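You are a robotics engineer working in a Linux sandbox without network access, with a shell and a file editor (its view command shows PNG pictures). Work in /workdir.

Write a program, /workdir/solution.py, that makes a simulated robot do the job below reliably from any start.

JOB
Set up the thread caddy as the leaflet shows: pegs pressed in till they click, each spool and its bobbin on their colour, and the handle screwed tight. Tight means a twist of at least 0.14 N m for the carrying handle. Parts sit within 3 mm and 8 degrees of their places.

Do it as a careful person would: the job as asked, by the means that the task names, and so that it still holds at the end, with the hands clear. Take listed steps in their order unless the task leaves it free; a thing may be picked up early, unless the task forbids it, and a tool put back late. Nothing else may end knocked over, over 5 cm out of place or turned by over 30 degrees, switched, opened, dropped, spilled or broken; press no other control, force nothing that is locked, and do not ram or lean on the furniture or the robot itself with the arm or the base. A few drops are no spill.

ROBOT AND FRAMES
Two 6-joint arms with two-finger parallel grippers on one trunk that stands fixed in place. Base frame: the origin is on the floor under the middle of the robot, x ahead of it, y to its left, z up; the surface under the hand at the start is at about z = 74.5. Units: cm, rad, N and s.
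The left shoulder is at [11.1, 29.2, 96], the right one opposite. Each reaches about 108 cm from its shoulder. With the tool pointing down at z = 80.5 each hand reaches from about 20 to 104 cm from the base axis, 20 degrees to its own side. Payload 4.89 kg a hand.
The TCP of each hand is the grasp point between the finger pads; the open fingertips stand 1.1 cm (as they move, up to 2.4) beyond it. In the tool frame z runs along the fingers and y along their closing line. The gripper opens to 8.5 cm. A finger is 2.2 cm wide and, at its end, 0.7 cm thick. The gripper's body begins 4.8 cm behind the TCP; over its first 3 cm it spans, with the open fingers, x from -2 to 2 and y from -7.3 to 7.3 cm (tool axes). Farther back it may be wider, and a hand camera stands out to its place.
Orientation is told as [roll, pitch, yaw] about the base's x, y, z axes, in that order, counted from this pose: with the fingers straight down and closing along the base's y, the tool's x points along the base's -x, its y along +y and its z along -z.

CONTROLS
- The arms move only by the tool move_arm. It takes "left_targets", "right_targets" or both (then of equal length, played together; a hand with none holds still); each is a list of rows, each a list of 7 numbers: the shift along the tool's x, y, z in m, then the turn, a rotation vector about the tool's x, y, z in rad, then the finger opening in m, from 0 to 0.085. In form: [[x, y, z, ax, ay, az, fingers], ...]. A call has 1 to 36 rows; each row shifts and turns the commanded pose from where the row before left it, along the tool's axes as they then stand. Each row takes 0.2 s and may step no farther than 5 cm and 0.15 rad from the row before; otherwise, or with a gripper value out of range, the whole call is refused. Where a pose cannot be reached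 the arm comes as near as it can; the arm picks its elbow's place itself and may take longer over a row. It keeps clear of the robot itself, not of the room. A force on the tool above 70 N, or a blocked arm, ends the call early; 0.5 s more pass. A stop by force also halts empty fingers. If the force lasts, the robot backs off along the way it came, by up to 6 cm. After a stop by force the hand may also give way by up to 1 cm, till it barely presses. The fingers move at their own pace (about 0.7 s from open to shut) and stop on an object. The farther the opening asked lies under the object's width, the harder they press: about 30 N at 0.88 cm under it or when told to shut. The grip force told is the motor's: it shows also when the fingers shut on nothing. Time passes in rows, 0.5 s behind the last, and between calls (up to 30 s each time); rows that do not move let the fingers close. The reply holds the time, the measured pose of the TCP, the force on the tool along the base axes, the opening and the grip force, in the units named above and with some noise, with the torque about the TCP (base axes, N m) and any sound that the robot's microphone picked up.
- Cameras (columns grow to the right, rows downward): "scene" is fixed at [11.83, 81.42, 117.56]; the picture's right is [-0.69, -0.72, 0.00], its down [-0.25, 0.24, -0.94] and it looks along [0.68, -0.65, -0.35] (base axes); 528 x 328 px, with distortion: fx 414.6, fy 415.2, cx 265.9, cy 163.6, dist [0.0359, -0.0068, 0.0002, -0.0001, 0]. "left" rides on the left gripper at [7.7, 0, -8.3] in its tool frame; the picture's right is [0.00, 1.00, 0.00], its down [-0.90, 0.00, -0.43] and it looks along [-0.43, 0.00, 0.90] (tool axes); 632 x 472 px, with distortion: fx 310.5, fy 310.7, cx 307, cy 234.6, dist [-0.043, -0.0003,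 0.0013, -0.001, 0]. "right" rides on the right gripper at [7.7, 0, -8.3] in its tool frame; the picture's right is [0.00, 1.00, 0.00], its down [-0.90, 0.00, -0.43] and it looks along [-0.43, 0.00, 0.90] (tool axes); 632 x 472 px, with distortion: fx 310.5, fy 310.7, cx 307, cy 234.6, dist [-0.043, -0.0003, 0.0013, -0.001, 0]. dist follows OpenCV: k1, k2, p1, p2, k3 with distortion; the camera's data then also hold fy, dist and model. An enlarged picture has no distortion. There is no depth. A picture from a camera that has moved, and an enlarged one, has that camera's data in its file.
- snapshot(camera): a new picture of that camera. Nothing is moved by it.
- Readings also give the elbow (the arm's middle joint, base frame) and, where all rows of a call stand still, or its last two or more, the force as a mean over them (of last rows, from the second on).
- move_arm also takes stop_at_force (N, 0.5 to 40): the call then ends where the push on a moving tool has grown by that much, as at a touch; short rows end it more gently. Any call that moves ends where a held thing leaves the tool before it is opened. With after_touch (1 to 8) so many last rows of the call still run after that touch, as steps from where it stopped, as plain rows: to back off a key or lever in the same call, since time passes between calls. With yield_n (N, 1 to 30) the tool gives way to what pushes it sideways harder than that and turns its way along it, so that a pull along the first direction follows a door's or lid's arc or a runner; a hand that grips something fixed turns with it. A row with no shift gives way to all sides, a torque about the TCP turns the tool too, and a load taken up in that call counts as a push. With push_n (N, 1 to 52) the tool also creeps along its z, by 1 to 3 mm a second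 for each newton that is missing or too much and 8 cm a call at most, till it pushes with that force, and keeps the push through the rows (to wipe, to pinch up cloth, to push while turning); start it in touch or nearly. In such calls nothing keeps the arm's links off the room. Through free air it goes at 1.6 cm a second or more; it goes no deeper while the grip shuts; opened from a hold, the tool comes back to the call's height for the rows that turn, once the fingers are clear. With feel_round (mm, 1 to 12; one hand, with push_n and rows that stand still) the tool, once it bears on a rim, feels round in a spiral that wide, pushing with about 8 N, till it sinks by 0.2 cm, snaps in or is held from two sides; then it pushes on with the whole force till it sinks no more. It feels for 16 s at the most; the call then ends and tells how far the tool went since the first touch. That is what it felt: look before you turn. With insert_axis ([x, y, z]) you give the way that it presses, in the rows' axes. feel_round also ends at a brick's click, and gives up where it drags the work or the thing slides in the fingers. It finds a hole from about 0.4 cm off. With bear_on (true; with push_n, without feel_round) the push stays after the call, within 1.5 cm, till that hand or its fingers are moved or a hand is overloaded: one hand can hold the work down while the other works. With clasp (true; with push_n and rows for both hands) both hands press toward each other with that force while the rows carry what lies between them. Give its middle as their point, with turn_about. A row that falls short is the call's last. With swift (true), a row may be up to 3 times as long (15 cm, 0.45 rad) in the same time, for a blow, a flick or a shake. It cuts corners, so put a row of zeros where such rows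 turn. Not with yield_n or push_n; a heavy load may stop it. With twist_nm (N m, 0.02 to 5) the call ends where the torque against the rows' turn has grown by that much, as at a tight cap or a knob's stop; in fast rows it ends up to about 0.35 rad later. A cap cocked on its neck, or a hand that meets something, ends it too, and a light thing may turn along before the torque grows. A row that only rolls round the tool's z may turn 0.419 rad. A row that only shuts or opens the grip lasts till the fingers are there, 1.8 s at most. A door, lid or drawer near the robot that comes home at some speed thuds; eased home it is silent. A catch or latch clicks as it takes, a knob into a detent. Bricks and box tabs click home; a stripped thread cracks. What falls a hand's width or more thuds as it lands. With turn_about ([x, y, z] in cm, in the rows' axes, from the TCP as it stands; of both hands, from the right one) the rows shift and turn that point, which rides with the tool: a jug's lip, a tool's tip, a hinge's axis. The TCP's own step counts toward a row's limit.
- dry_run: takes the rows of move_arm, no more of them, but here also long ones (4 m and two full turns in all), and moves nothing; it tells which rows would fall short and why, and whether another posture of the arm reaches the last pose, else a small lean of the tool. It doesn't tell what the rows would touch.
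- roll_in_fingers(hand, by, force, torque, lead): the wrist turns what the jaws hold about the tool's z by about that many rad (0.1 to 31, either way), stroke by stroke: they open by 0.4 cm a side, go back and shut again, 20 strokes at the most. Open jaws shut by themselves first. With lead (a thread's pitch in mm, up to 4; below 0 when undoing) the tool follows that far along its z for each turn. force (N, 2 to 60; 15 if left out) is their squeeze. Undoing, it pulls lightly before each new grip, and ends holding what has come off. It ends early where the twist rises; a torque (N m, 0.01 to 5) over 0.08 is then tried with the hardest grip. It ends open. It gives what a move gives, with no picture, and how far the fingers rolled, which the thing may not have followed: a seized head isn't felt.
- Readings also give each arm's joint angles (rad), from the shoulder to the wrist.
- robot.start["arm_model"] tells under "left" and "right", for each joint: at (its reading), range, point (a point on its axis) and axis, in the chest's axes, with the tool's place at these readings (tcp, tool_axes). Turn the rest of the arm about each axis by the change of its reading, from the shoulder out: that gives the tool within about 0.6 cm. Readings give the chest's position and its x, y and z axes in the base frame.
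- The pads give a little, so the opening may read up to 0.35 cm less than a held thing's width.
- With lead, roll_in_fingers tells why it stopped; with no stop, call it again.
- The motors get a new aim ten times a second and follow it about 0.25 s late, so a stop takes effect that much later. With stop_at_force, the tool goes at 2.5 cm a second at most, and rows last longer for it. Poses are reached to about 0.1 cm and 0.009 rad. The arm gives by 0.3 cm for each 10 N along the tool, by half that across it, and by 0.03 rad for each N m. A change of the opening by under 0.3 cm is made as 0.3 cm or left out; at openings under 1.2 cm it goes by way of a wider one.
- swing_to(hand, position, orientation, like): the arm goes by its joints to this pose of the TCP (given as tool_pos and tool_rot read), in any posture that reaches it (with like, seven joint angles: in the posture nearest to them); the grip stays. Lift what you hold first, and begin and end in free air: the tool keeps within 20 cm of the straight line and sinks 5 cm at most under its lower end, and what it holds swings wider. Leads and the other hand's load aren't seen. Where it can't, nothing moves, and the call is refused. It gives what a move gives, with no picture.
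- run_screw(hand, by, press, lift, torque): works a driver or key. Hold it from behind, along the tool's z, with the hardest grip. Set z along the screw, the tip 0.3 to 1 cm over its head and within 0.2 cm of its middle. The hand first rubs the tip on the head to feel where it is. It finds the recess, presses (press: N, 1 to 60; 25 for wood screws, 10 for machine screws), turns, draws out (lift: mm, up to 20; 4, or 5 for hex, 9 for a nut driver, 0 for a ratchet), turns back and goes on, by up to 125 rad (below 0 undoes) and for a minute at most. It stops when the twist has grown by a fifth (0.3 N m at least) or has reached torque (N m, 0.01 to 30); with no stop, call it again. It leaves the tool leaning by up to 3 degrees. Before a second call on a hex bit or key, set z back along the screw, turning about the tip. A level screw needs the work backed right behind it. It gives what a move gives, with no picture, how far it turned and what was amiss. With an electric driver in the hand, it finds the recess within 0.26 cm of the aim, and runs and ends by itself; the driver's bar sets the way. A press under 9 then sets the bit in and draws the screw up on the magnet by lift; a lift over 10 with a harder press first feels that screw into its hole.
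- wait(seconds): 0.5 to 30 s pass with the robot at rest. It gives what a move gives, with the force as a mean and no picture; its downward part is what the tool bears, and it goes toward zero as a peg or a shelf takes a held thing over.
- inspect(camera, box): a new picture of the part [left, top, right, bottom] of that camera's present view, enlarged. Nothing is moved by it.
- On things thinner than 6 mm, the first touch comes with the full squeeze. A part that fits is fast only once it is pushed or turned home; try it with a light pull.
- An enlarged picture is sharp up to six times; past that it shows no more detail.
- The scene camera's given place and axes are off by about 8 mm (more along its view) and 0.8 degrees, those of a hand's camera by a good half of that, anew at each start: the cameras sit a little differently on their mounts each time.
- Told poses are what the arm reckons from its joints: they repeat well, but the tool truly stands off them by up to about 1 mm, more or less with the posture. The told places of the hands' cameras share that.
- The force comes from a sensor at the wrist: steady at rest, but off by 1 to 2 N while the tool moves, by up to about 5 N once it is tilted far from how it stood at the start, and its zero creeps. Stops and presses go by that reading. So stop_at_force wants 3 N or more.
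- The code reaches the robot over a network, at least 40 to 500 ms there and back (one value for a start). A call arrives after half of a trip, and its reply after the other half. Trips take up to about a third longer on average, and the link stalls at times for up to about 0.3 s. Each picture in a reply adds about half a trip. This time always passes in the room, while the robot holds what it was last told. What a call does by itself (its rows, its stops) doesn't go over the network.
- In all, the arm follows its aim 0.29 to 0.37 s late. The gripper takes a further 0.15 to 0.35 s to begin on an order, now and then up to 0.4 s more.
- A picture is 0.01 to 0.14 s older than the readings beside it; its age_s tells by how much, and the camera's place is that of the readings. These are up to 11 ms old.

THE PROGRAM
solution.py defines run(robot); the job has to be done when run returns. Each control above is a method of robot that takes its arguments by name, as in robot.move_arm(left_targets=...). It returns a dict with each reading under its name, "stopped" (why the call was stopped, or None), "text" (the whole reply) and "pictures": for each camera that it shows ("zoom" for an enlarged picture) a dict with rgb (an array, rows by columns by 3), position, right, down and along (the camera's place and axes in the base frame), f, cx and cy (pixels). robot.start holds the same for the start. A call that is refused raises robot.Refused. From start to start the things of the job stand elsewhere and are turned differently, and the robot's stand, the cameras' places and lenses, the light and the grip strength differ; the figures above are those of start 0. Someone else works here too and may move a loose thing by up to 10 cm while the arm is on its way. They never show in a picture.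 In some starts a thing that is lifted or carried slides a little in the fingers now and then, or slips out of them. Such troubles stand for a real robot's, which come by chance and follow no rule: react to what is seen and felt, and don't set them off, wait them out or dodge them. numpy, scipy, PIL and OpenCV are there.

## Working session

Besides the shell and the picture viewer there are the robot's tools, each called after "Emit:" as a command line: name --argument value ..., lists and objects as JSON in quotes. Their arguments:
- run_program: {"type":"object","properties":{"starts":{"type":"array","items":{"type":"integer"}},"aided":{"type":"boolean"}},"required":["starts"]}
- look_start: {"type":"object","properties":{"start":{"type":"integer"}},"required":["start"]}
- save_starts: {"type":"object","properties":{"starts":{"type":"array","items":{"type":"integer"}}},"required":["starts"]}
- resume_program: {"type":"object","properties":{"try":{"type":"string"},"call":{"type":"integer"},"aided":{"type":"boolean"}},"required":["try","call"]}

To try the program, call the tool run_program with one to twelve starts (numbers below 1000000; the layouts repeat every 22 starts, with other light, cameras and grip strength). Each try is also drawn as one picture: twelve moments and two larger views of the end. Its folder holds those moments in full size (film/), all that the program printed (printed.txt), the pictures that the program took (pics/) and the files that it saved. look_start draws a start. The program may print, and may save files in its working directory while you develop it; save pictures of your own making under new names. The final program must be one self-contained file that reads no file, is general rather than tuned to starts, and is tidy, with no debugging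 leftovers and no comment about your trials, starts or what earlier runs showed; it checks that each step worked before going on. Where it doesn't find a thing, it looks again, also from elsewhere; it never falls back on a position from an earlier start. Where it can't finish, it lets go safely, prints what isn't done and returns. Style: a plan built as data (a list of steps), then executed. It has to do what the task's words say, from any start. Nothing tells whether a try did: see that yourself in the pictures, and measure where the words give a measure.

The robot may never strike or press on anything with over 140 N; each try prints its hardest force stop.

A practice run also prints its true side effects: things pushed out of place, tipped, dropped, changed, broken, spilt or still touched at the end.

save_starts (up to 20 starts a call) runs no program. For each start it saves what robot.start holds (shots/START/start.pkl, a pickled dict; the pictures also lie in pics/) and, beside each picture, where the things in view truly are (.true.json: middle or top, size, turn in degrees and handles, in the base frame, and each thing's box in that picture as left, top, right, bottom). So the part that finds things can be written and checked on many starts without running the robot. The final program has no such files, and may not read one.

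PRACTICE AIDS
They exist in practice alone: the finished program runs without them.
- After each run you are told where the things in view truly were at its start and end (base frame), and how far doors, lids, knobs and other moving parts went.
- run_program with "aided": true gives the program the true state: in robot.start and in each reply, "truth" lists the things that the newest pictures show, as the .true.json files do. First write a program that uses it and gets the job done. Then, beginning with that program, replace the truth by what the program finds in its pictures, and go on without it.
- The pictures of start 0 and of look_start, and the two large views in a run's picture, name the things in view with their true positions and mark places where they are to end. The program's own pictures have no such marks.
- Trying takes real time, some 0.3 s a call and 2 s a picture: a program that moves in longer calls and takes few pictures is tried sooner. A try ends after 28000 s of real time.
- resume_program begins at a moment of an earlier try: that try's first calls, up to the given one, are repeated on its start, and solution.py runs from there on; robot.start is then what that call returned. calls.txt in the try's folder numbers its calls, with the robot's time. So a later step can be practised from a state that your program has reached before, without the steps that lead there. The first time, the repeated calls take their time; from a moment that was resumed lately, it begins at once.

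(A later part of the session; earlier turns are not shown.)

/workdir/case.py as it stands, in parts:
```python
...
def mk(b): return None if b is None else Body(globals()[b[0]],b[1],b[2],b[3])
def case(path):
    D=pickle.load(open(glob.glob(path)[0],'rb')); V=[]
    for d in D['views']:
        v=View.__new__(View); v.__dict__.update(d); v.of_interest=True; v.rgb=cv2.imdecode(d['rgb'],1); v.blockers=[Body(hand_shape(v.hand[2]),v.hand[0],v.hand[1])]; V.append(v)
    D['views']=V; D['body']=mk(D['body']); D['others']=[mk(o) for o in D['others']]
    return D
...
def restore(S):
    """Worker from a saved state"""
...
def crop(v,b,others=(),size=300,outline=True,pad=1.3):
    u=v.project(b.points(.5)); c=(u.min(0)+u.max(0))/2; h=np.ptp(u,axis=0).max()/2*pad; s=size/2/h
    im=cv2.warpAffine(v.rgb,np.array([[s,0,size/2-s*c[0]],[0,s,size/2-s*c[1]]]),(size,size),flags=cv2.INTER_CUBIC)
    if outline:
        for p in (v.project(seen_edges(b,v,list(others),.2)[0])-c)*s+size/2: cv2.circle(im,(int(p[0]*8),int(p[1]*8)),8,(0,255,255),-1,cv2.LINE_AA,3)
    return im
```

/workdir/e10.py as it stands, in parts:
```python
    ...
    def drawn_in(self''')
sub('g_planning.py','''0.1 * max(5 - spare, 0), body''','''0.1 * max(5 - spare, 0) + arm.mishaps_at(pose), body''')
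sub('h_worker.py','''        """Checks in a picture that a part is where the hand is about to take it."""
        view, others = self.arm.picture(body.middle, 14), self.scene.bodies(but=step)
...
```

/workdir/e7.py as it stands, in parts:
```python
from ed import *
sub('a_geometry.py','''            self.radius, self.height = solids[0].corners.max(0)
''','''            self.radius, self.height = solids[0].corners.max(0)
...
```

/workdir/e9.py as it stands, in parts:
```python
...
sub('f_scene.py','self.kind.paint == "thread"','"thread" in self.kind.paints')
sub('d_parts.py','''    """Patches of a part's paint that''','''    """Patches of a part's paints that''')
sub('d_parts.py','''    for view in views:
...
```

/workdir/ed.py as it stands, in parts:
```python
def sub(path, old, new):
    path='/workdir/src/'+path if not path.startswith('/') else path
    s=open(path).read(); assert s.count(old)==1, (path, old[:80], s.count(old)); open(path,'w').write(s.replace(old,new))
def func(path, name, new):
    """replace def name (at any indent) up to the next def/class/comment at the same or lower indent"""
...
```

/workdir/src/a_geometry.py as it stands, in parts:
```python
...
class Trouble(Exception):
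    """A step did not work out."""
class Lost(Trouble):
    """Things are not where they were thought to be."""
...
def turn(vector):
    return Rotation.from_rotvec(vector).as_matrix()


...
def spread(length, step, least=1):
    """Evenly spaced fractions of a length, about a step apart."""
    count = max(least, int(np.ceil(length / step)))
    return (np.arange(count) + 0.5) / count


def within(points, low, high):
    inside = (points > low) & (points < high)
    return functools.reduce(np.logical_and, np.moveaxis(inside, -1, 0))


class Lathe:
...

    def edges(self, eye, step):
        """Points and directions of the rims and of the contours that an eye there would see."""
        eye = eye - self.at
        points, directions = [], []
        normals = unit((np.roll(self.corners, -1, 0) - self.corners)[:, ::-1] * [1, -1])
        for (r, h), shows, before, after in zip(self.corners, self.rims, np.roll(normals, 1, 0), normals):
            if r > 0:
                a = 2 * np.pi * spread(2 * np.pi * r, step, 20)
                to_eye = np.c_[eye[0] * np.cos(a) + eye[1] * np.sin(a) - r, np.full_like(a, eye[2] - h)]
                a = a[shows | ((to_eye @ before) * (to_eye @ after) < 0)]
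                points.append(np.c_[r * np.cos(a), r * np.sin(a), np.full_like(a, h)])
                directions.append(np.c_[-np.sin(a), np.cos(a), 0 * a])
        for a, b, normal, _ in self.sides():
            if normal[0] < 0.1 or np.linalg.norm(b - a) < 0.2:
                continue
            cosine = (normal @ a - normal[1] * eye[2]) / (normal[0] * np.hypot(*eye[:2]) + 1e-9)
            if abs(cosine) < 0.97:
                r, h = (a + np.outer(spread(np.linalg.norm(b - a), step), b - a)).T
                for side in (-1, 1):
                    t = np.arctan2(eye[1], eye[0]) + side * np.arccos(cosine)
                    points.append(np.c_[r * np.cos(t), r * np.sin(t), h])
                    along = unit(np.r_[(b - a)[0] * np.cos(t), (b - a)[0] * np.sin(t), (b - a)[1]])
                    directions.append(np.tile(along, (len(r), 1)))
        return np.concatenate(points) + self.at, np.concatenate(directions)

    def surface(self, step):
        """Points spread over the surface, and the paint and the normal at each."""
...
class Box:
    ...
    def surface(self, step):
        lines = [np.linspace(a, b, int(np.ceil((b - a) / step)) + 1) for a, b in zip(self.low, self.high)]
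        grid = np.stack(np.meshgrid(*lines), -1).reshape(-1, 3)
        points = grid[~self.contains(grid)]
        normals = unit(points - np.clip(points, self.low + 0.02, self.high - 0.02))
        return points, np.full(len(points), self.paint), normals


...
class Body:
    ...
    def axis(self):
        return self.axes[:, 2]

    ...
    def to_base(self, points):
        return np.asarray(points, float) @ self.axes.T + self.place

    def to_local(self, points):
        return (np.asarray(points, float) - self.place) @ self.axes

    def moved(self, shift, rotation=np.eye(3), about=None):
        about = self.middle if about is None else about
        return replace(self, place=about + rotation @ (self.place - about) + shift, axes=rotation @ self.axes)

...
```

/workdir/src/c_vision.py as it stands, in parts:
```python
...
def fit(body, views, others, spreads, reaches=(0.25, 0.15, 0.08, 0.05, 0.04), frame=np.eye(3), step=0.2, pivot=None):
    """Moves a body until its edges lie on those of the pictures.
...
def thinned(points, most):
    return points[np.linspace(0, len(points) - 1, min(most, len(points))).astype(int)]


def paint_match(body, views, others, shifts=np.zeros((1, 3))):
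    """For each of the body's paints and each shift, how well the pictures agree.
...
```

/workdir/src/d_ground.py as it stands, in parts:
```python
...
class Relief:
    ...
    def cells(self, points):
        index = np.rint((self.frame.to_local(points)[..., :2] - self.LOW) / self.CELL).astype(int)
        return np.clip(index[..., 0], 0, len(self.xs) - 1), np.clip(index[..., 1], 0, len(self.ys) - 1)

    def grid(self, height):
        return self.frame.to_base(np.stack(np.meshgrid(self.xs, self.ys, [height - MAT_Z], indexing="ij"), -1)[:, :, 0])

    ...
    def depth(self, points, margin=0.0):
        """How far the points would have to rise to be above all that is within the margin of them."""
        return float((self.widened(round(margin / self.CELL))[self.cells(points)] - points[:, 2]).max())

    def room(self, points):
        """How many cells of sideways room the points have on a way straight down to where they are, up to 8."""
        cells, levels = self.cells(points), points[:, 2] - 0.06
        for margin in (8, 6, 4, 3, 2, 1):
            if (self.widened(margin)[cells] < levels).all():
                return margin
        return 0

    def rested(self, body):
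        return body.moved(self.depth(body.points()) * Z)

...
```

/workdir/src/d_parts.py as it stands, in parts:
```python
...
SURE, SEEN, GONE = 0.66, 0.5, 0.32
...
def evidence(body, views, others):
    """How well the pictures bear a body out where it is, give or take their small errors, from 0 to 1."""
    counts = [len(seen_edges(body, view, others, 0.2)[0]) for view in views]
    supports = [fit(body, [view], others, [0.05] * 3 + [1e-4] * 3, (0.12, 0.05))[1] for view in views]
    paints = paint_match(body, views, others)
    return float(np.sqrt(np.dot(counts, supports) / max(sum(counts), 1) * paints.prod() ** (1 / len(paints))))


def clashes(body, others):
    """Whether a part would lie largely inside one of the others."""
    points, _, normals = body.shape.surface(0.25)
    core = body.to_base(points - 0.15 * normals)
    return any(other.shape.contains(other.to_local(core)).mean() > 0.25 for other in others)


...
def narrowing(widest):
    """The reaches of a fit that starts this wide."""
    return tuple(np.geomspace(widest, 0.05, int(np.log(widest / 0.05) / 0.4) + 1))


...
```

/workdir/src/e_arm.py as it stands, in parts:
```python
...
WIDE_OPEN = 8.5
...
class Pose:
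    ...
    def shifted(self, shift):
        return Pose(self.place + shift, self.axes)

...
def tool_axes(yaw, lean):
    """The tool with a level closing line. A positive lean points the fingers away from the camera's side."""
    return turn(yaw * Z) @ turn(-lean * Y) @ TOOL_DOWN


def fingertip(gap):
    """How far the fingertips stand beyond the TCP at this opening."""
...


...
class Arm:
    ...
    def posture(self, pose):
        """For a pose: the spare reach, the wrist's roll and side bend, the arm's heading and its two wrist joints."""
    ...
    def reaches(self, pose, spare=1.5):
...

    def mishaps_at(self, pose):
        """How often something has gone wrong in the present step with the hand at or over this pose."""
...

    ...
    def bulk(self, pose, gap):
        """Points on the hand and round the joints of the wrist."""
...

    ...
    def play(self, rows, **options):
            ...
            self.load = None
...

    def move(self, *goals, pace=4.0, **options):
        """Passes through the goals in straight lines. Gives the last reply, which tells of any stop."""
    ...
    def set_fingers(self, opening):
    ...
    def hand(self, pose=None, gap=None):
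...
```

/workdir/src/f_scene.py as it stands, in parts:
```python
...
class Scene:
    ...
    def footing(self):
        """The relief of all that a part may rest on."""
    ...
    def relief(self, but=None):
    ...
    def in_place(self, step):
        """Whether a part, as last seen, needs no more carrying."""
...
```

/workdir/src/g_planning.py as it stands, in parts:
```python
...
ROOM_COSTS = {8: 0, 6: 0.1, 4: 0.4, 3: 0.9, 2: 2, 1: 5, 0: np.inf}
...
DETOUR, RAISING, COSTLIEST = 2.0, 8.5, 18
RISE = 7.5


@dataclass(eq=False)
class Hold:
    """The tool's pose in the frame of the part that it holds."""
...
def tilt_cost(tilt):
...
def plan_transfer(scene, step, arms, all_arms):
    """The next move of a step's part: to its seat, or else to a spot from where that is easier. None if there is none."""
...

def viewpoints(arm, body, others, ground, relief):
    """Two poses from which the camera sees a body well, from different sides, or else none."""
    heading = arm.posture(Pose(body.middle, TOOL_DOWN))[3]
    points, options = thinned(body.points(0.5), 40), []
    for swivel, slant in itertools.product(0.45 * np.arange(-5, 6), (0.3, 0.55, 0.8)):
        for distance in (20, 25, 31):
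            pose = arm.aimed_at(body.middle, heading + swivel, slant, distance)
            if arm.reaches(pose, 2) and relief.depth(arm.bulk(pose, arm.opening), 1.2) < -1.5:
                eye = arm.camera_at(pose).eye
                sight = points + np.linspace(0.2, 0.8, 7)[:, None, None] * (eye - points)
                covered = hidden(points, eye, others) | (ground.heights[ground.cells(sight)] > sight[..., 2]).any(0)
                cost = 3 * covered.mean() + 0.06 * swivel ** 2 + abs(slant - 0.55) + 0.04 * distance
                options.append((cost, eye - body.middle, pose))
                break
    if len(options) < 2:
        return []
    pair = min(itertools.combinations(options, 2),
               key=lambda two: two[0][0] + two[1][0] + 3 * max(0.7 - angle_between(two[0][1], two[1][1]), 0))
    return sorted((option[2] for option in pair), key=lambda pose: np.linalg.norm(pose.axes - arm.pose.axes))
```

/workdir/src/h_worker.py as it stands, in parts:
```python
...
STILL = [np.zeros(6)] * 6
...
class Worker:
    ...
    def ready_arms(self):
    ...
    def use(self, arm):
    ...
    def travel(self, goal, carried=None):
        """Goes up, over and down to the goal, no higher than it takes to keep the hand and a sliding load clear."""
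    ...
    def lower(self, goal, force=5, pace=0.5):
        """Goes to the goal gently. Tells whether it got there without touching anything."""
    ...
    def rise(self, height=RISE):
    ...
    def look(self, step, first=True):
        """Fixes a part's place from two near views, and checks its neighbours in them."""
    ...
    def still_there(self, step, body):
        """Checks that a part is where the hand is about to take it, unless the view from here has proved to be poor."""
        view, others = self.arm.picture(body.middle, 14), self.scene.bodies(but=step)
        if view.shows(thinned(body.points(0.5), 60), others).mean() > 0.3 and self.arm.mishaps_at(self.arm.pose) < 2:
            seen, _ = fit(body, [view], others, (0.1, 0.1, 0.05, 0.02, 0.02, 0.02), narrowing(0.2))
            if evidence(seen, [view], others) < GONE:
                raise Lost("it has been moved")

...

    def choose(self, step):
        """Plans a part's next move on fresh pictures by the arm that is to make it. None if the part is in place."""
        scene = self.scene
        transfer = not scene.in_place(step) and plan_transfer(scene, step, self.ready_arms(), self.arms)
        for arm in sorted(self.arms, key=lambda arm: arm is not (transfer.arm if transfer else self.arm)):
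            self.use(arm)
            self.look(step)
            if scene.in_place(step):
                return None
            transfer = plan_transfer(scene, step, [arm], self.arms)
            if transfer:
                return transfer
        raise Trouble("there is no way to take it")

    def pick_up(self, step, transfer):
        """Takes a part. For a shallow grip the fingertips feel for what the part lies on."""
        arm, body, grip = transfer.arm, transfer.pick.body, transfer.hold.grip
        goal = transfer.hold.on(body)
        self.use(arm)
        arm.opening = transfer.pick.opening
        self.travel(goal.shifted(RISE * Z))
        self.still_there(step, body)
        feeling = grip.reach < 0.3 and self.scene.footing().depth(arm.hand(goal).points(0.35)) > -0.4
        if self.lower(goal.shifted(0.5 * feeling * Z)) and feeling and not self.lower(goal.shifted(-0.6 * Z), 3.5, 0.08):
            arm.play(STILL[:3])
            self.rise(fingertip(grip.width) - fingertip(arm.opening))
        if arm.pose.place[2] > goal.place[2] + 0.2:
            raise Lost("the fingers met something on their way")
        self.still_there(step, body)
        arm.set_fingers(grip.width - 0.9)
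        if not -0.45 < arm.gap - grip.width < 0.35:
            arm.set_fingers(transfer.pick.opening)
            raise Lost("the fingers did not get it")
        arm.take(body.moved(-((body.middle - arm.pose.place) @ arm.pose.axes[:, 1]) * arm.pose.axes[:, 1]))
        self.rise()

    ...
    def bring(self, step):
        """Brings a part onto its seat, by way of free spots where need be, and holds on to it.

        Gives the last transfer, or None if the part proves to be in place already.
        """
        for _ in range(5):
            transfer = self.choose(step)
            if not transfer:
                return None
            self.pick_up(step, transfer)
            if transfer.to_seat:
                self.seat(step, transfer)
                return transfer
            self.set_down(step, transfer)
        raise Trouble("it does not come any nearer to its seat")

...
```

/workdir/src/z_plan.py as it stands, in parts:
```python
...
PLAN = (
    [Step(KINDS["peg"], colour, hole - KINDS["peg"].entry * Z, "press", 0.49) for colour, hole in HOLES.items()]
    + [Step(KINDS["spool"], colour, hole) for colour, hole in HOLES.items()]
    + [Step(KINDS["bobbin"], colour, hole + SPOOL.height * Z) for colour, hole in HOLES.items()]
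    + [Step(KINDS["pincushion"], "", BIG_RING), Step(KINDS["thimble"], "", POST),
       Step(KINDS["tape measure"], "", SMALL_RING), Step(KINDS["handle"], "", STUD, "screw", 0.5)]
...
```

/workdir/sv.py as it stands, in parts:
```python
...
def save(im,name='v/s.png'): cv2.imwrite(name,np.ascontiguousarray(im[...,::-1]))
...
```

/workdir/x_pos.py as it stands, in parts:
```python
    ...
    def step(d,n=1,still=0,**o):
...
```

Emit:
run_program --starts '[5,7,10,12,20,21]' --aided true

```text
start 5: the program ran to its end; ended at 2243 s after 1083 calls; force stops 0; side effects: none; picture: runs/028_start5/film.png
truly, at the start (base frame, cm): red spool middle [55.0, 21.6, 77.4], turned 167.0 degrees; red bobbin middle [42.6, -34.0, 75.8], turned -92.0 degrees; yellow spool middle [59.2, 39.6, 76.7], turned 78.0 degrees; yellow bobbin middle [44.2, -15.6, 75.8], turned -164.0 degrees; green spool middle [55.7, 12.2, 77.4], turned -132.0 degrees; green bobbin middle [51.3, -37.2, 75.8], turned 88.0 degrees; blue spool middle [62.1, 10.0, 77.4], turned -68.0 degrees; blue bobbin middle [37.8, -42.4, 75.8], turned 110.0 degrees; purple spool middle [66.4, 23.1, 77.4], turned -82.0 degrees; purple bobbin middle [63.6, -29.6, 75.8], turned 179.0 degrees; pincushion middle [78.0, 19.4, 77.2], turned 63.0 degrees; thimble middle [67.8, -32.5, 76.4], turned -122.0 degrees; tape measure middle [59.9, -47.3, 76.3], turned -75.0 degrees; spool peg middle [52.4, 2.5, 79.4], turned -104.0 degrees; spool peg middle [51.3, -1.9, 79.4], turned -104.0 degrees; spool peg middle [50.3, -6.3, 79.4], turned -104.0 degrees
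truly, at the end (base frame, cm): red spool middle [71.9, 0.4, 81.2], turned 122.0 degrees; red bobbin middle [71.8, 0.3, 84.0], turned -41.0 degrees; yellow spool middle [70.4, -5.3, 81.2], turned -171.0 degrees; yellow bobbin middle [70.3, -5.3, 84.0], turned -142.0 degrees; green spool middle [69.0, -10.9, 81.2], turned -50.0 degrees; green bobbin middle [69.0, -10.9, 84.0], turned 118.0 degrees; blue spool middle [67.7, -16.6, 81.2], turned -113.0 degrees; blue bobbin middle [66.0, -18.0, 80.0], turned 131.0 degrees; purple spool middle [66.3, -22.2, 81.2], turned 24.0 degrees; purple bobbin middle [66.2, -22.2, 84.0], turned -120.0 degrees; pincushion middle [78.0, 19.4, 77.2], turned 63.0 degrees; thimble middle [67.8, -32.5, 76.4], turned -122.0 degrees; tape measure middle [59.9, -47.3, 76.3], turned -75.0 degrees; spool peg middle [71.8, 0.4, 81.6], turned -163.0 degrees; spool peg middle [70.4, -5.3, 81.5], turned -149.0 degrees; spool peg middle [69.0, -10.9, 81.5], turned -83.0 degrees
The peg of the green hole: dropped.
The peg of the purple hole: dropped.
The yellow spool: dropped.
The green spool: dropped.
The green spool: it has been moved.
The green spool: it has been moved.
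The purple spool: dropped.
The red bobbin: dropped.
The green bobbin: dropped.
The blue bobbin: dropped.
The blue bobbin: there is no way to take it.
The blue bobbin: there is no way to take it.
The blue bobbin: there is no way to take it.
The blue bobbin: there is no way to take it.
gave up on the blue bobbin
done 14 real 4995 cpu 738

start 7: the program ran to its end; ended at 3143 s after 1297 calls; force stops 0; side effects: none; picture: runs/028_start7/film.png
truly, at the start (base frame, cm): red spool middle [82.2, 24.6, 77.4], turned -17.0 degrees; red bobbin middle [57.1, -28.4, 75.8], turned 176.0 degrees; yellow spool middle [62.9, 4.7, 77.4], turned 158.0 degrees; yellow bobbin middle [60.3, -40.8, 75.8], turned 63.0 degrees; green spool middle [69.4, 14.8, 77.4], turned 140.0 degrees; green bobbin middle [62.2, -26.0, 75.8], turned 142.0 degrees; blue spool middle [68.2, 2.1, 77.4], turned -55.0 degrees; blue bobbin middle [51.0, -30.6, 75.5], turned 95.0 degrees; purple spool middle [70.1, 27.1, 77.4], turned 16.0 degrees; purple bobbin middle [75.7, -39.8, 75.8], turned 136.0 degrees; pincushion middle [96.2, 8.1, 77.1], turned -137.0 degrees; thimble middle [60.9, -34.2, 76.4], turned -130.0 degrees; tape measure middle [78.5, -48.8, 76.3], turned -178.0 degrees; spool peg middle [63.9, -2.7, 79.4], turned -104.0 degrees; spool peg middle [62.8, -7.0, 79.4], turned -104.0 degrees; spool peg middle [61.8, -11.4, 79.4], turned -104.0 degrees
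truly, at the end (base frame, cm): red spool middle [83.3, -4.6, 81.2], turned -48.0 degrees; red bobbin middle [83.3, -4.7, 84.0], turned -156.0 degrees; yellow spool middle [81.9, -10.4, 81.2], turned 69.0 degrees; yellow bobbin middle [81.8, -10.3, 84.0], turned 93.0 degrees; green spool middle [80.6, -15.9, 81.2], turned -37.0 degrees; green bobbin middle [74.5, -23.0, 78.2], turned 47.0 degrees; blue spool middle [79.1, -21.6, 81.2], turned -10.0 degrees; purple spool middle [77.9, -27.3, 81.2], turned -95.0 degrees; purple bobbin middle [77.7, -27.2, 84.0], turned 152.0 degrees; pincushion middle [96.2, 8.1, 77.1], turned -137.0 degrees; thimble middle [60.7, -34.3, 76.4], turned -124.0 degrees; tape measure middle [78.5, -48.8, 76.3], turned -178.0 degrees; spool peg middle [83.3, -4.7, 81.5], turned -164.0 degrees; spool peg middle [81.9, -10.3, 81.5], turned -148.0 degrees; spool peg middle [80.5, -16.0, 81.5], turned -108.0 degrees; spool peg middle [79.2, -21.6, 81.5], turned -148.0 degrees
The peg of the green hole: dropped.
The peg of the purple hole: dropped.
The peg of the purple hole: there is no way to take it.
The peg of the purple hole: there is no way to take it.
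The peg of the purple hole: there is no way to take it.
The peg of the purple hole: there is no way to take it.
gave up on the peg of the purple hole
The yellow spool: dropped.
The green spool: dropped.
The purple spool: dropped.
The red bobbin: dropped.
The green bobbin: dropped.
The green bobbin: there is no way to take it.
The green bobbin: there is no way to take it.
The green bobbin: there is no way to take it.
The green bobbin: there is no way to take it.
gave up on the green bobbin
The blue bobbin: dropped.
The blue bobbin: it is not where it was.
The blue bobbin: it is not where it was.
The blue bobbin: it is not where it was.
The blue bobbin: it is not where it was.
gave up on the blue bobbin
done 12 real 7423 cpu 1337

start 10: the program ran to its end; ended at 1995 s after 926 calls; force stops 0; side effects: none; picture: runs/028_start10/film.png
truly, at the start (base frame, cm): red spool middle [54.4, 29.1, 77.4], turned 108.0 degrees; red bobbin middle [75.8, -18.2, 75.8], turned 60.0 degrees; yellow spool middle [50.7, 21.8, 77.4], turned 18.0 degrees; yellow bobbin middle [58.9, -19.6, 75.8], turned -148.0 degrees; green spool middle [56.5, 44.0, 77.4], turned 85.0 degrees; green bobbin middle [77.0, -29.6, 75.8], turned 115.0 degrees; blue spool middle [46.5, 33.1, 77.4], turned 77.0 degrees; blue bobbin middle [61.1, 6.7, 75.8], turned -171.0 degrees; purple spool middle [64.0, 43.8, 77.4], turned 83.0 degrees; purple bobbin middle [67.2, -6.9, 75.8], turned -93.0 degrees; pincushion middle [75.2, 40.1, 77.2], turned 4.0 degrees; thimble middle [80.5, -5.0, 76.4], turned 124.0 degrees; tape measure middle [87.5, -21.7, 76.3], turned -14.0 degrees; spool peg middle [54.5, 17.6, 79.4], turned -77.0 degrees; spool peg middle [55.5, 13.2, 79.4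], turned -77.0 degrees; spool peg middle [56.5, 8.8, 79.4], turned -77.0 degrees
truly, at the end (base frame, cm): red spool middle [72.7, 24.5, 81.2], turned 63.0 degrees; red bobbin middle [73.4, 15.7, 79.6], turned 124.0 degrees; yellow spool middle [74.0, 18.8, 81.2], turned -99.0 degrees; yellow bobbin middle [73.9, 18.8, 84.0], turned -69.0 degrees; green spool middle [75.3, 13.2, 81.2], turned -94.0 degrees; green bobbin middle [75.3, 13.2, 84.0], turned 171.0 degrees; blue spool middle [76.7, 7.5, 81.2], turned 35.0 degrees; blue bobbin middle [76.6, 7.5, 84.0], turned -159.0 degrees; purple spool middle [77.9, 1.8, 81.2], turned 81.0 degrees; purple bobbin middle [77.9, 1.9, 84.0], turned -40.0 degrees; pincushion middle [75.2, 40.1, 77.2], turned 4.0 degrees; thimble middle [80.5, -5.0, 76.4], turned 124.0 degrees; spool peg middle [72.7, 24.5, 81.6], turned -1.0 degrees; spool peg middle [74.0, 18.8, 81.5], turned -31.0 degrees; spool peg middle [75.3, 13.2, 81.6], turned -61.0 degrees; spool peg middle [76.6, 7.5, 81.6], turned -31.0 degrees
The peg of the green hole: dropped.
The peg of the purple hole: dropped.
The yellow spool: dropped.
The green spool: dropped.
The green spool: it has been moved.
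The purple spool: dropped.
The purple spool: it has been moved.
The red bobbin: dropped.
The red bobbin: there is no way to take it.
The red bobbin: there is no way to take it.
The red bobbin: there is no way to take it.
The red bobbin: there is no way to take it.
gave up on the red bobbin
The green bobbin: dropped.
The blue bobbin: dropped.
done 14 real 4381 cpu 378

start 12: the program ran to its end; ended at 1772 s after 763 calls; force stops 0; side effects: none; picture: runs/028_start12/film.png
truly, at the start (base frame, cm): red spool middle [65.8, 48.8, 77.4], turned -127.0 degrees; red bobbin middle [60.9, 3.0, 75.5], turned -1.0 degrees; yellow spool middle [64.7, 32.6, 77.4], turned -137.0 degrees; yellow bobbin middle [67.0, -26.0, 75.8], turned -57.0 degrees; green spool middle [57.8, 53.0, 77.0], turned 13.0 degrees; green bobbin middle [70.2, -10.1, 75.8], turned -124.0 degrees; blue spool middle [66.0, 43.2, 77.4], turned 98.0 degrees; blue bobbin middle [80.6, -18.4, 75.8], turned 92.0 degrees; purple spool middle [76.9, 52.4, 77.4], turned 132.0 degrees; purple bobbin middle [95.6, -12.7, 75.8], turned -99.0 degrees; pincushion middle [87.9, 41.7, 77.2], turned -75.0 degrees; thimble middle [70.9, 5.6, 76.4], turned 179.0 degrees; tape measure middle [90.5, -28.1, 76.3], turned 58.0 degrees; spool peg middle [65.5, 17.7, 79.4], turned -85.0 degrees; spool peg middle [65.9, 13.2, 79.4], turned -85.0 degrees; spool peg middle [66.3, 8.7, 79.4], turned -85.0 degrees
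truly, at the end (base frame, cm): red spool middle [84.5, 21.9, 81.2], turned 100.0 degrees; red bobbin middle [84.6, 21.9, 84.0], turned -48.0 degrees; yellow spool middle [85.1, 16.2, 81.2], turned 27.0 degrees; yellow bobbin middle [85.0, 16.2, 84.0], turned 14.0 degrees; green spool middle [85.5, 10.4, 81.2], turned 86.0 degrees; green bobbin middle [85.5, 10.4, 84.0], turned -93.0 degrees; blue spool middle [86.0, 4.6, 81.2], turned 52.0 degrees; blue bobbin middle [86.0, 4.6, 84.0], turned 72.0 degrees; purple spool middle [86.6, -1.3, 81.2], turned 178.0 degrees; purple bobbin middle [86.5, -1.2, 84.0], turned -92.0 degrees; pincushion middle [87.9, 41.7, 77.2], turned -75.0 degrees; thimble middle [70.9, 5.6, 76.4], turned 179.0 degrees; tape measure middle [90.6, -28.1, 76.3], turned 58.0 degrees; spool peg middle [84.5, 22.0, 81.5], turned -11.0 degrees; spool peg middle [85.0, 16.2, 81.6], turned -40.0 degrees; spool peg middle [85.6, 10.4, 81.5], turned -119.0 degrees
The peg of the green hole: dropped.
The peg of the purple hole: dropped.
The yellow spool: dropped.
The yellow spool: it has been moved.
The green spool: dropped.
The purple spool: dropped.
The red bobbin: dropped.
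The green bobbin: dropped.
The blue bobbin: dropped.
done 15 real 3894 cpu 210

start 20: the program ran to its end; ended at 1316 s after 708 calls; force stops 0; side effects: none; picture: runs/028_start20/film.png
truly, at the start (base frame, cm): red spool middle [60.8, 29.1, 77.4], turned 70.0 degrees; red bobbin middle [65.4, -28.6, 75.8], turned -155.0 degrees; yellow spool middle [46.3, 52.0, 76.0], turned -3.0 degrees; yellow bobbin middle [60.5, -28.8, 75.8], turned 136.0 degrees; green spool middle [61.3, 44.5, 77.4], turned 135.0 degrees; green bobbin middle [70.2, -29.0, 75.8], turned 2.0 degrees; blue spool middle [51.5, 23.8, 77.4], turned -68.0 degrees; blue bobbin middle [55.9, -6.8, 75.8], turned -47.0 degrees; purple spool middle [62.7, 54.9, 76.7], turned -97.0 degrees; purple bobbin middle [73.7, -11.8, 75.8], turned 63.0 degrees; pincushion middle [70.2, 35.3, 77.2], turned -178.0 degrees; thimble middle [82.2, -15.7, 76.4], turned -120.0 degrees; tape measure middle [81.6, -23.6, 76.3], turned 128.0 degrees; spool peg middle [54.5, 14.4, 79.4], turned -86.0 degrees; spool peg middle [54.8, 9.9, 79.4], turned -86.0 degrees; spool peg middle [55.1, 5.4, 79.4], turned -86.0 degrees
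truly, at the end (base frame, cm): red spool middle [73.6, 18.3, 81.2], turned 26.0 degrees; red bobbin middle [73.5, 18.3, 84.0], turned -152.0 degrees; yellow spool middle [74.0, 12.5, 81.2], turned -87.0 degrees; yellow bobbin middle [74.0, 12.5, 84.0], turned 166.0 degrees; green spool middle [74.4, 6.7, 81.2], turned 54.0 degrees; green bobbin middle [74.3, 6.7, 84.0], turned -1.0 degrees; blue spool middle [74.7, 1.0, 81.2], turned -108.0 degrees; blue bobbin middle [74.7, 0.9, 84.0], turned 26.0 degrees; purple spool middle [75.2, -4.9, 81.2], turned -19.0 degrees; purple bobbin middle [75.1, -4.8, 84.0], turned 124.0 degrees; pincushion middle [70.2, 35.3, 77.2], turned -178.0 degrees; thimble middle [82.2, -15.7, 76.4], turned -120.0 degrees; tape measure middle [81.6, -23.7, 76.3], turned 128.0 degrees; spool peg middle [73.6, 18.3, 81.5], turned -12.0 degrees; spool peg middle [74.0, 12.5, 81.5], turned -42.0 degrees; spool peg middle [74.3, 6.7, 81.6], turned -109.0 degrees
The peg of the green hole: dropped.
The peg of the purple hole: dropped.
The yellow spool: dropped.
The green spool: dropped.
The purple spool: dropped.
The red bobbin: dropped.
The green bobbin: dropped.
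The blue bobbin: dropped.
done 15 real 3175 cpu 224

start 21: the program ran to its end; ended at 1582 s after 737 calls; force stops 0; side effects: none; picture: runs/028_start21/film.png
truly, at the start (base frame, cm): red spool middle [42.4, 58.5, 77.4], turned 38.0 degrees; red bobbin middle [48.5, -4.7, 75.8], turned -145.0 degrees; yellow spool middle [42.3, 49.5, 77.4], turned -46.0 degrees; yellow bobbin middle [45.3, 7.6, 75.5], turned -87.0 degrees; green spool middle [52.9, 49.3, 77.4], turned 154.0 degrees; green bobbin middle [72.1, -16.4, 75.8], turned -31.0 degrees; blue spool middle [51.8, 59.6, 77.4], turned 45.0 degrees; blue bobbin middle [51.7, -18.9, 75.8], turned 112.0 degrees; purple spool middle [56.0, 55.0, 77.4], turned 9.0 degrees; purple bobbin middle [63.0, 0.5, 75.8], turned -53.0 degrees; pincushion middle [68.1, 55.7, 77.2], turned -56.0 degrees; thimble middle [73.5, -1.8, 76.4], turned -68.0 degrees; tape measure middle [74.3, -7.4, 76.3], turned -121.0 degrees; spool peg middle [48.3, 25.3, 79.4], turned -80.0 degrees; spool peg middle [49.1, 20.8, 79.4], turned -80.0 degrees; spool peg middle [49.8, 16.4, 79.4], turned -80.0 degrees
truly, at the end (base frame, cm): red spool middle [66.9, 31.2, 81.2], turned -13.0 degrees; red bobbin middle [66.9, 31.1, 84.0], turned -80.0 degrees; yellow spool middle [67.9, 25.4, 81.2], turned -148.0 degrees; yellow bobbin middle [67.9, 25.3, 84.0], turned -117.0 degrees; green spool middle [68.8, 19.6, 81.2], turned 72.0 degrees; green bobbin middle [68.8, 19.7, 84.0], turned -13.0 degrees; blue spool middle [69.9, 14.0, 81.2], turned -91.0 degrees; blue bobbin middle [69.8, 13.9, 84.0], turned 150.0 degrees; purple spool middle [70.9, 8.2, 81.2], turned 92.0 degrees; purple bobbin middle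 [70.8, 8.2, 84.0], turned -133.0 degrees; pincushion middle [68.1, 55.7, 77.2], turned -56.0 degrees; thimble middle [73.5, -1.8, 76.4], turned -68.0 degrees; tape measure middle [74.3, -7.4, 76.3], turned -121.0 degrees; spool peg middle [66.9, 31.1, 81.5], turned 10.0 degrees; spool peg middle [67.9, 25.4, 81.6], turned -36.0 degrees; spool peg middle [68.9, 19.7, 81.5], turned -48.0 degrees
The peg of the green hole: dropped.
The peg of the purple hole: dropped.
The yellow spool: dropped.
The green spool: dropped.
The purple spool: dropped.
The red bobbin: dropped.
The green bobbin: dropped.
The blue bobbin: dropped.
done 15 real 3611 cpu 209
```

```bash
cd /workdir && export OMP_NUM_THREADS=1 OPENBLAS_NUM_THREADS=1; grep "TROUBLE" runs/028*/log.txt | grep -v "dropped" | awk '{k=$1; sub(/:.*/,"",k); m=$7$8$9$10; if(!(s[k m]++>0 && m~/thereisno/ && $6-last<70)) print; last=$6}' | cut -c6-140; grep "== blue bobbin" -A40 runs/028_start7/log.txt | grep "read\|DROP" | cut -c1-200 | head -8
```

```text
028_start10/log.txt:852s TROUBLE in still_there call 411 it has been moved
028_start10/log.txt:1131s TROUBLE in still_there call 544 it has been moved
028_start10/log.txt:1382s TROUBLE in attempt call 657 there is no way to take it
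028_start10/log.txt:1688s TROUBLE in do call 766 gave up on the red bobbin
028_start12/log.txt:754s TROUBLE in still_there call 321 it has been moved
028_start5/log.txt:841s TROUBLE in still_there call 418 it has been moved
028_start5/log.txt:904s TROUBLE in still_there call 452 it has been moved
028_start5/log.txt:1591s TROUBLE in attempt call 802 there is no way to take it
028_start5/log.txt:1940s TROUBLE in attempt call 950 there is no way to take it
028_start5/log.txt:2193s TROUBLE in attempt call 1061 there is no way to take it
028_start5/log.txt:2204s TROUBLE in do call 1062 gave up on the blue bobbin
028_start7/log.txt:532s TROUBLE in attempt call 233 there is no way to take it
028_start7/log.txt:852s TROUBLE in do call 341 gave up on the peg of the purple hole
028_start7/log.txt:1787s TROUBLE in attempt call 745 there is no way to take it
028_start7/log.txt:2082s TROUBLE in do call 853 gave up on the green bobbin
028_start7/log.txt:2356s TROUBLE in look call 968 it is not where it was
028_start7/log.txt:2603s TROUBLE in look call 1071 it is not where it was
028_start7/log.txt:2850s TROUBLE in look call 1173 it is not where it was
028_start7/log.txt:3096s TROUBLE in look call 1275 it is not where it was
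028_start7/log.txt:3099s TROUBLE in do call 1276 gave up on the blue bobbin
2110s FORCED DROP row 1 of 11
2143s read 16 pics 8s  blue bobbin MISSING
2185s read 30 pics 27s  blue bobbin MISSING
2252s read 46 pics 41s  blue bobbin MISSING
2317s read 62 pics 61s  blue bobbin MISSING
2390s read 16 pics 8s  blue bobbin MISSING
2432s read 30 pics 27s  blue bobbin MISSING
2499s read 46 pics 41s  blue bobbin MISSING
```

```bash
cd /workdir && export OMP_NUM_THREADS=1 OPENBLAS_NUM_THREADS=1 && cat > t23.py <<'E'
from case import *
ims=[]
for f in ('10/0657','5/0802','7/0233','7/0745'):
    D=case(f'runs/028_start{f}_trouble.pkl'); c=mk(D['state']['caddy']); print(f,c.to_local(D['body'].middle),D['body'].axis@c.axes)
    for v in D['views']: ims+=[crop(v,D['body'],D['others'],size=300,pad=1.5 if '233' in f else 4)]
for f in ('10/0411','10/0544','12/0321','5/0418'):
    D=case(f'runs/028_start{f}_trouble.pkl'); v=D['views'][-1]; ims+=[crop(v,D['body'],D['others'],size=300,pad=1.5)]
    s,sup=fit(D['body'],[v],D['others'],(0.1, 0.1, 0.05, 0.02, 0.02, 0.02), narrowing(0.2)); print(f,f"{sup:.2f}",paint_match(s,[v],D['others']).ravel())
save(grid(ims,4))
E
python t23.py;  grep "== blue bobbin" -A3 runs/028_start7/log.txt | cut -c1-200
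```

```text
10/0657 [-1.39  2.94  4.43] [-0. -0.  1.]
5/0802 [-1.25 -7.62  4.87] [0.58 0.82 0.01]
7/0233 [-14.43  -7.91   0.33] [0.2  0.98 0.02]
7/0745 [-4.28 -8.24  3.04] [-0.87  0.49  0.  ]
10/0411 0.14 [0. 0.]
10/0544 0.91 [0.08 0.04]
12/0321 0.79 [0.08 0.01]
5/0418 0.81 [0.08 0.07]
2082s == blue bobbin call 853 real 4424
2091s  look r moved [0.03 0.11 0.06] err[-0.02  0.02  0.07] tilt 26.1/26 e 0.83
2091s  pick r[2.4 h0.5 p1.0/0.3 q0.9/0.2] lean -0.16 grip 1.1,0.75 at [-25.3 -21.2   0.3] ax [-0.44  0.02  0.9 ] z 77.53
2095s  there e 0.49 [ 0.01 -0.03 -0.03]
```

View /workdir/v/s.png

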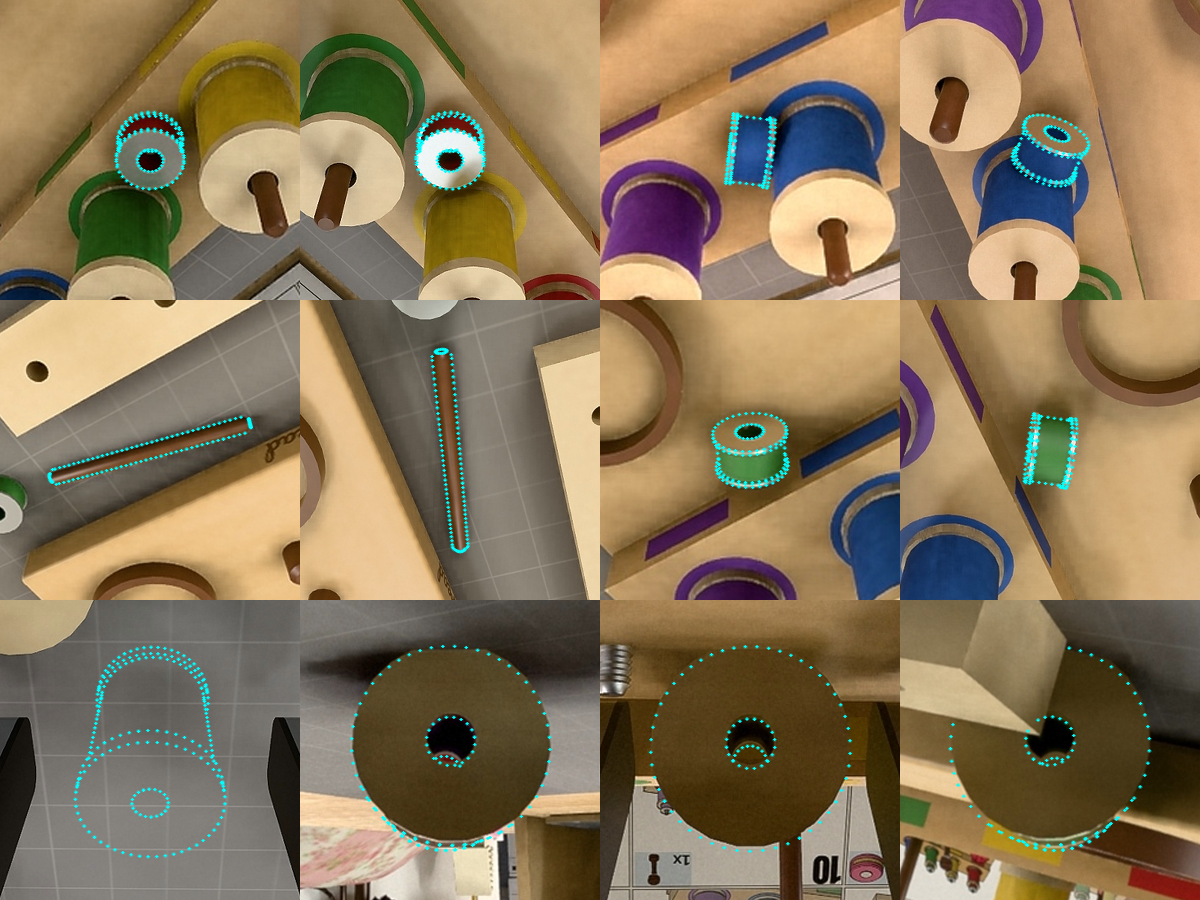

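```bash
cd /workdir && export OMP_NUM_THREADS=1 OPENBLAS_NUM_THREADS=1 && cat > e11.py <<'E'
from ed import *
sub('h_worker.py','''            seen, _ = fit(body, [view], others, (0.1, 0.1, 0.05, 0.02, 0.02, 0.02), narrowing(0.2))
            if evidence(seen, [view], others) < GONE:''','''            seen, support = fit(body, [view], others, (0.1, 0.1, 0.05, 0.02, 0.02, 0.02), narrowing(0.2))
            if support < SURE and evidence(seen, [view], others) < GONE:''')
sub('g_planning.py','''def viewpoints(arm''','''def crowding(body, around):
    """The share of the funnel of space that a hand needs round a part which other things take up."""
    funnel = np.array([radius * way + height * Z for radius, height in ((0.8, 0.3), (1.6, 0.3), (2.4, 0.8), (4, 3), (6, 4))
                       for way in COMPASS])
    points = thinned(body.points(), 12)
    points[:, 2] = body.points()[:, 2].min()
    points = points[:, None] + funnel
    return float(np.mean(around.heights[around.cells(points)] > points[..., 2]))


def ways_out(body, around):
    """The level shifts that take a part to a less crowded place, the best first. Each ends where the part drops off a step."""
    found, crowded = [], crowding(body, around)
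    for way in COMPASS:
        for length in np.arange(0.4, 10, 0.4):
            there = body.moved(length * way)
            if around.depth(there.core(0.2)) > 0.1 or not within(around.frame.to_local(there.middle)[:2], *(around.limits + MAT_BRIM)):
                break
            found.append((crowding(around.rested(there), around) + 0.01 * length, length * way))
            if around.depth(there.points()) < -0.5:
                break
    return [shift for cost, shift in sorted(found, key=lambda option: option[0]) if cost < crowded]


def plan_drag(scene, step, arms):
    """How to draw a part into the open under the shut fingertips: the arm, its pose on the part, and the shift. Or None."""
    body, around = scene.loose[step], scene.relief(but=step)
    points = body.points(0.1)
    top = np.r_[points[points[:, 2] > points[:, 2].max() - 0.2, :2].mean(0), points[:, 2].max()]
    touches = []
    for arm, lean, yaw in itertools.product(arms, (0, -0.15, 0.15, -0.4, 0.4, -0.7, 0.7), 2 * np.pi * spread(24, 1)):
        axes = tool_axes(scene.caddy.yaw + yaw - np.pi / 24, lean)
        pose = Pose(top - axes @ [1.1 * np.sign(lean), 0, fingertip(0)], axes)
        if arm.reaches(pose) and arm.reaches(pose.shifted(RISE * Z), 1.0):
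            cost = ROOM_COSTS[around.room(arm.bulk(pose, 0))] + tilt_cost(abs(lean)) + arm.mishaps_at(pose)
            touches.append((cost + 2 * (arm is not arms[0]) + 0.05 * arm.posture(pose)[1] ** 2, arm, pose))
    touches = sorted((touch for touch in touches if touch[0] < COSTLIEST), key=lambda touch: touch[0])
    for shift, (_, arm, pose) in itertools.product(ways_out(body, around), touches[:25]):
        way = [pose.shifted(share * shift - 0.15 * Z) for share in np.linspace(1, 0, 12)]
        if all(arm.reaches(passed) and around.room(arm.bulk(passed, 0)) for passed in way):
            return arm, pose, shift
    return None


def viewpoints(arm''')
sub('g_planning.py','''RISE = 7.5
''','''RISE = 7.5
# The ways in which a part may be dragged, and how far beyond the mat's corners.
COMPASS = [turn(k * np.pi / 8 * Z) @ X for k in range(16)]
MAT_BRIM = np.array([[-2.4, -8], [5, 8]])
''')
sub('a_geometry.py','''    def edges(self, eye, step):
        points, directions = zip(*(s.edges''','''    def core(self, depth):
        """Points that lie so deep under the surface."""
        points, _, normals = self.shape.surface(0.25)
        return self.to_base(points - depth * normals)

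    def edges(self, eye, step):
        points, directions = zip(*(s.edges''')
sub('d_parts.py','''    points, _, normals = body.shape.surface(0.25)
    core = body.to_base(points - 0.15 * normals)
''','''    core = body.core(0.15)
''')
func('h_worker.py','choose','''
    def choose(self, step):
        """Plans a part's next move on fresh pictures by the arm that is to make it. None if it needs none or has none."""
        scene = self.scene
        transfer = not scene.in_place(step) and plan_transfer(scene, step, self.ready_arms(), self.arms)
        for arm in sorted(self.arms, key=lambda arm: arm is not (transfer.arm if transfer else self.arm)):
            self.use(arm)
            self.look(step)
            if scene.in_place(step):
                return None
            transfer = plan_transfer(scene, step, [arm], self.arms)
            if transfer:
                return transfer
        return None

    def drag(self, step):
        """Draws a part that the fingers can't get round toward open ground, under their shut tips."""
        plan = plan_drag(self.scene, step, self.ready_arms())
        if not plan:
            raise Trouble("there is no way to take it")
        arm, start, shift = plan
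        self.use(arm)
        arm.opening = 0
        self.travel(start.shifted(RISE * Z))
        arm.set_fingers(0)
        if not self.lower(start.shifted(0.7 * Z)) or self.lower(start.shifted(-0.6 * Z), 3.5, 0.08):
            raise Lost("the fingertips did not come down on it")
        arm.play(STILL[:3])
        bearing = arm.pose.shifted(-0.1 * Z)
        arm.move(bearing, bearing.shifted(shift), pace=0.25, stop_at_force=10)
        self.scene.loose[step] = self.scene.footing().rested(self.scene.loose[step].moved(arm.pose.place - bearing.place))
        arm.mishaps.append(start)
        self.rise()
        arm.opening = WIDE_OPEN
''')
sub('h_worker.py','''        for _ in range(5):
            transfer = self.choose(step)
            if not transfer:
                return None
''','''        for _ in range(6):
            transfer = self.choose(step)
            if self.scene.in_place(step):
                return None
            if not transfer:
                self.drag(step)
                continue
''')
E
python e11.py; cat > t24.py <<'E'
from case import *
import time
for f in ('10/0657','5/0802','7/0233','7/0745'):
    D=case(f'runs/028_start{f}_trouble.pkl'); w=restore(D['state']); sc=w.scene; st=PLAN[D['step']]; c=sc.caddy
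    for k in range(3):
        t=time.time(); p=plan_drag(sc,st,w.ready_arms())
        if not p: print(f,'no drag'); break
        arm,pose,sh=p; b=sc.loose[st]; H=arm.hand(pose,0).points(.35); low=H[H[:,2]<H[:,2].min()+.01].mean(0)
        sc.loose[st]=sc.footing().rested(b.moved(sh)); t1=time.time()-t; T=plan_transfer(sc,st,w.arms,w.arms)
        print(f,f"{t1:.1f}s",arm.side,'tool',pose.axes[:,2]@c.axes,'touch',(low-b.middle)@c.axes,'shift',sh@c.axes,c.to_local(sc.loose[st].middle),T and round(T.cost,1))
        if T: break
E
python t24.py; cat tq.py
```

```text
10/0657 0.4s left tool [ 0.  0. -1.] touch [-0.  -0.   0.6] shift [-2.34  0.55 -0.  ] [-3.73  3.49  4.43] 1.4
5/0802 0.4s right tool [-0.07 -0.13 -0.99] touch [0.   0.   1.05] shift [-0.78 -0.19 -0.  ] [-2.03 -7.81  4.88] None
5/0802 0.3s right tool [-0.15  0.   -0.99] touch [0.   0.   1.05] shift [-1.55 -0.38 -0.  ] [-3.58 -8.19  4.7 ] 12.5
7/0233 0.3s right tool [-0.15  0.   -0.99] touch [0.08 0.37 0.35] shift [0.78 0.19 0.  ] [-13.66  -7.72   2.06] 13.1
7/0745 0.2s right tool [ 0.14  0.04 -0.99] touch [ 0.   -0.    1.04] shift [-1.64  2.27 -0.  ] [-5.92 -5.98  3.04] 11.7
from tp import *
def case(seed):
    rng=np.random.default_rng(seed); s=seed%22; sc,arms=world(s)
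    k=int(rng.choice([0,1,2,3,4,0,1,2,3,4,5,7,9,10,12,14,15,16,17,18])) if len(sys.argv)<4 else int(rng.choice([int(x) for x in sys.argv[3].split(',')])); st=PLAN[k]
    for x in PLAN[:k]: sc.loose.pop(x,0); sc.done.append(x)
    rel=sc.relief(but=st); a,b=sc.loose[st].middle,sc.seated(st).middle
    for _ in range(300):
        p=a+(b-a)*rng.uniform(0,.8)+rng.normal(0,3.5,3)
        tilt=np.pi/2 if st.kind.name in('peg','handle') else rng.choice([0,np.pi/2,np.pi/2,np.pi]) if st.kind.name in('spool','bobbin','thimble') else rng.choice([0,np.pi])
        body=Body(st.kind.shape,np.zeros(3),turn(rng.uniform(0,7)*Z)@turn(tilt*Y),st.thread); body=rel.rested(body.moved(p-body.middle))
        P=body.points(); h=rel.heights[rel.cells(P)]
        if (h>P[:,2].min()-.1).mean()>.75 and h.max()<P[:,2].min()+.1 and h.max()<MAT_Z+4: break
    sc.loose[st]=body
    return s,sc,arms,st
def one(seed):
    s,sc,arms,st=case(seed); body=sc.loose[st]; o=[]; t0=time.time()
    for k in range(5):
        t=plan_transfer(sc,st,arms,arms)
        if t is None: o.append('!!NONE'); break
        o.append(desc(t)+('e' if t.hold.grip.endwise else ''))
        if t.to_seat: break
        sc.loose[st]=t.put.body
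    else: o.append('!!LOOP')
    return f"{seed} L{s} {st.kind.name[:3]}{st.colour[:1]} {sc.caddy.to_local(body.middle).round(0)} ax{(body.axis@sc.caddy.axes).round(1)} "+' '.join(o)+f' {time.time()-t0:.0f}s'
if __name__=='__main__':
    cv2.setNumThreads(1)
    with mp.Pool(2) as p:
        for r in p.imap(one,range(int(sys.argv[1]),int(sys.argv[2]))): print(r,flush=True)
```

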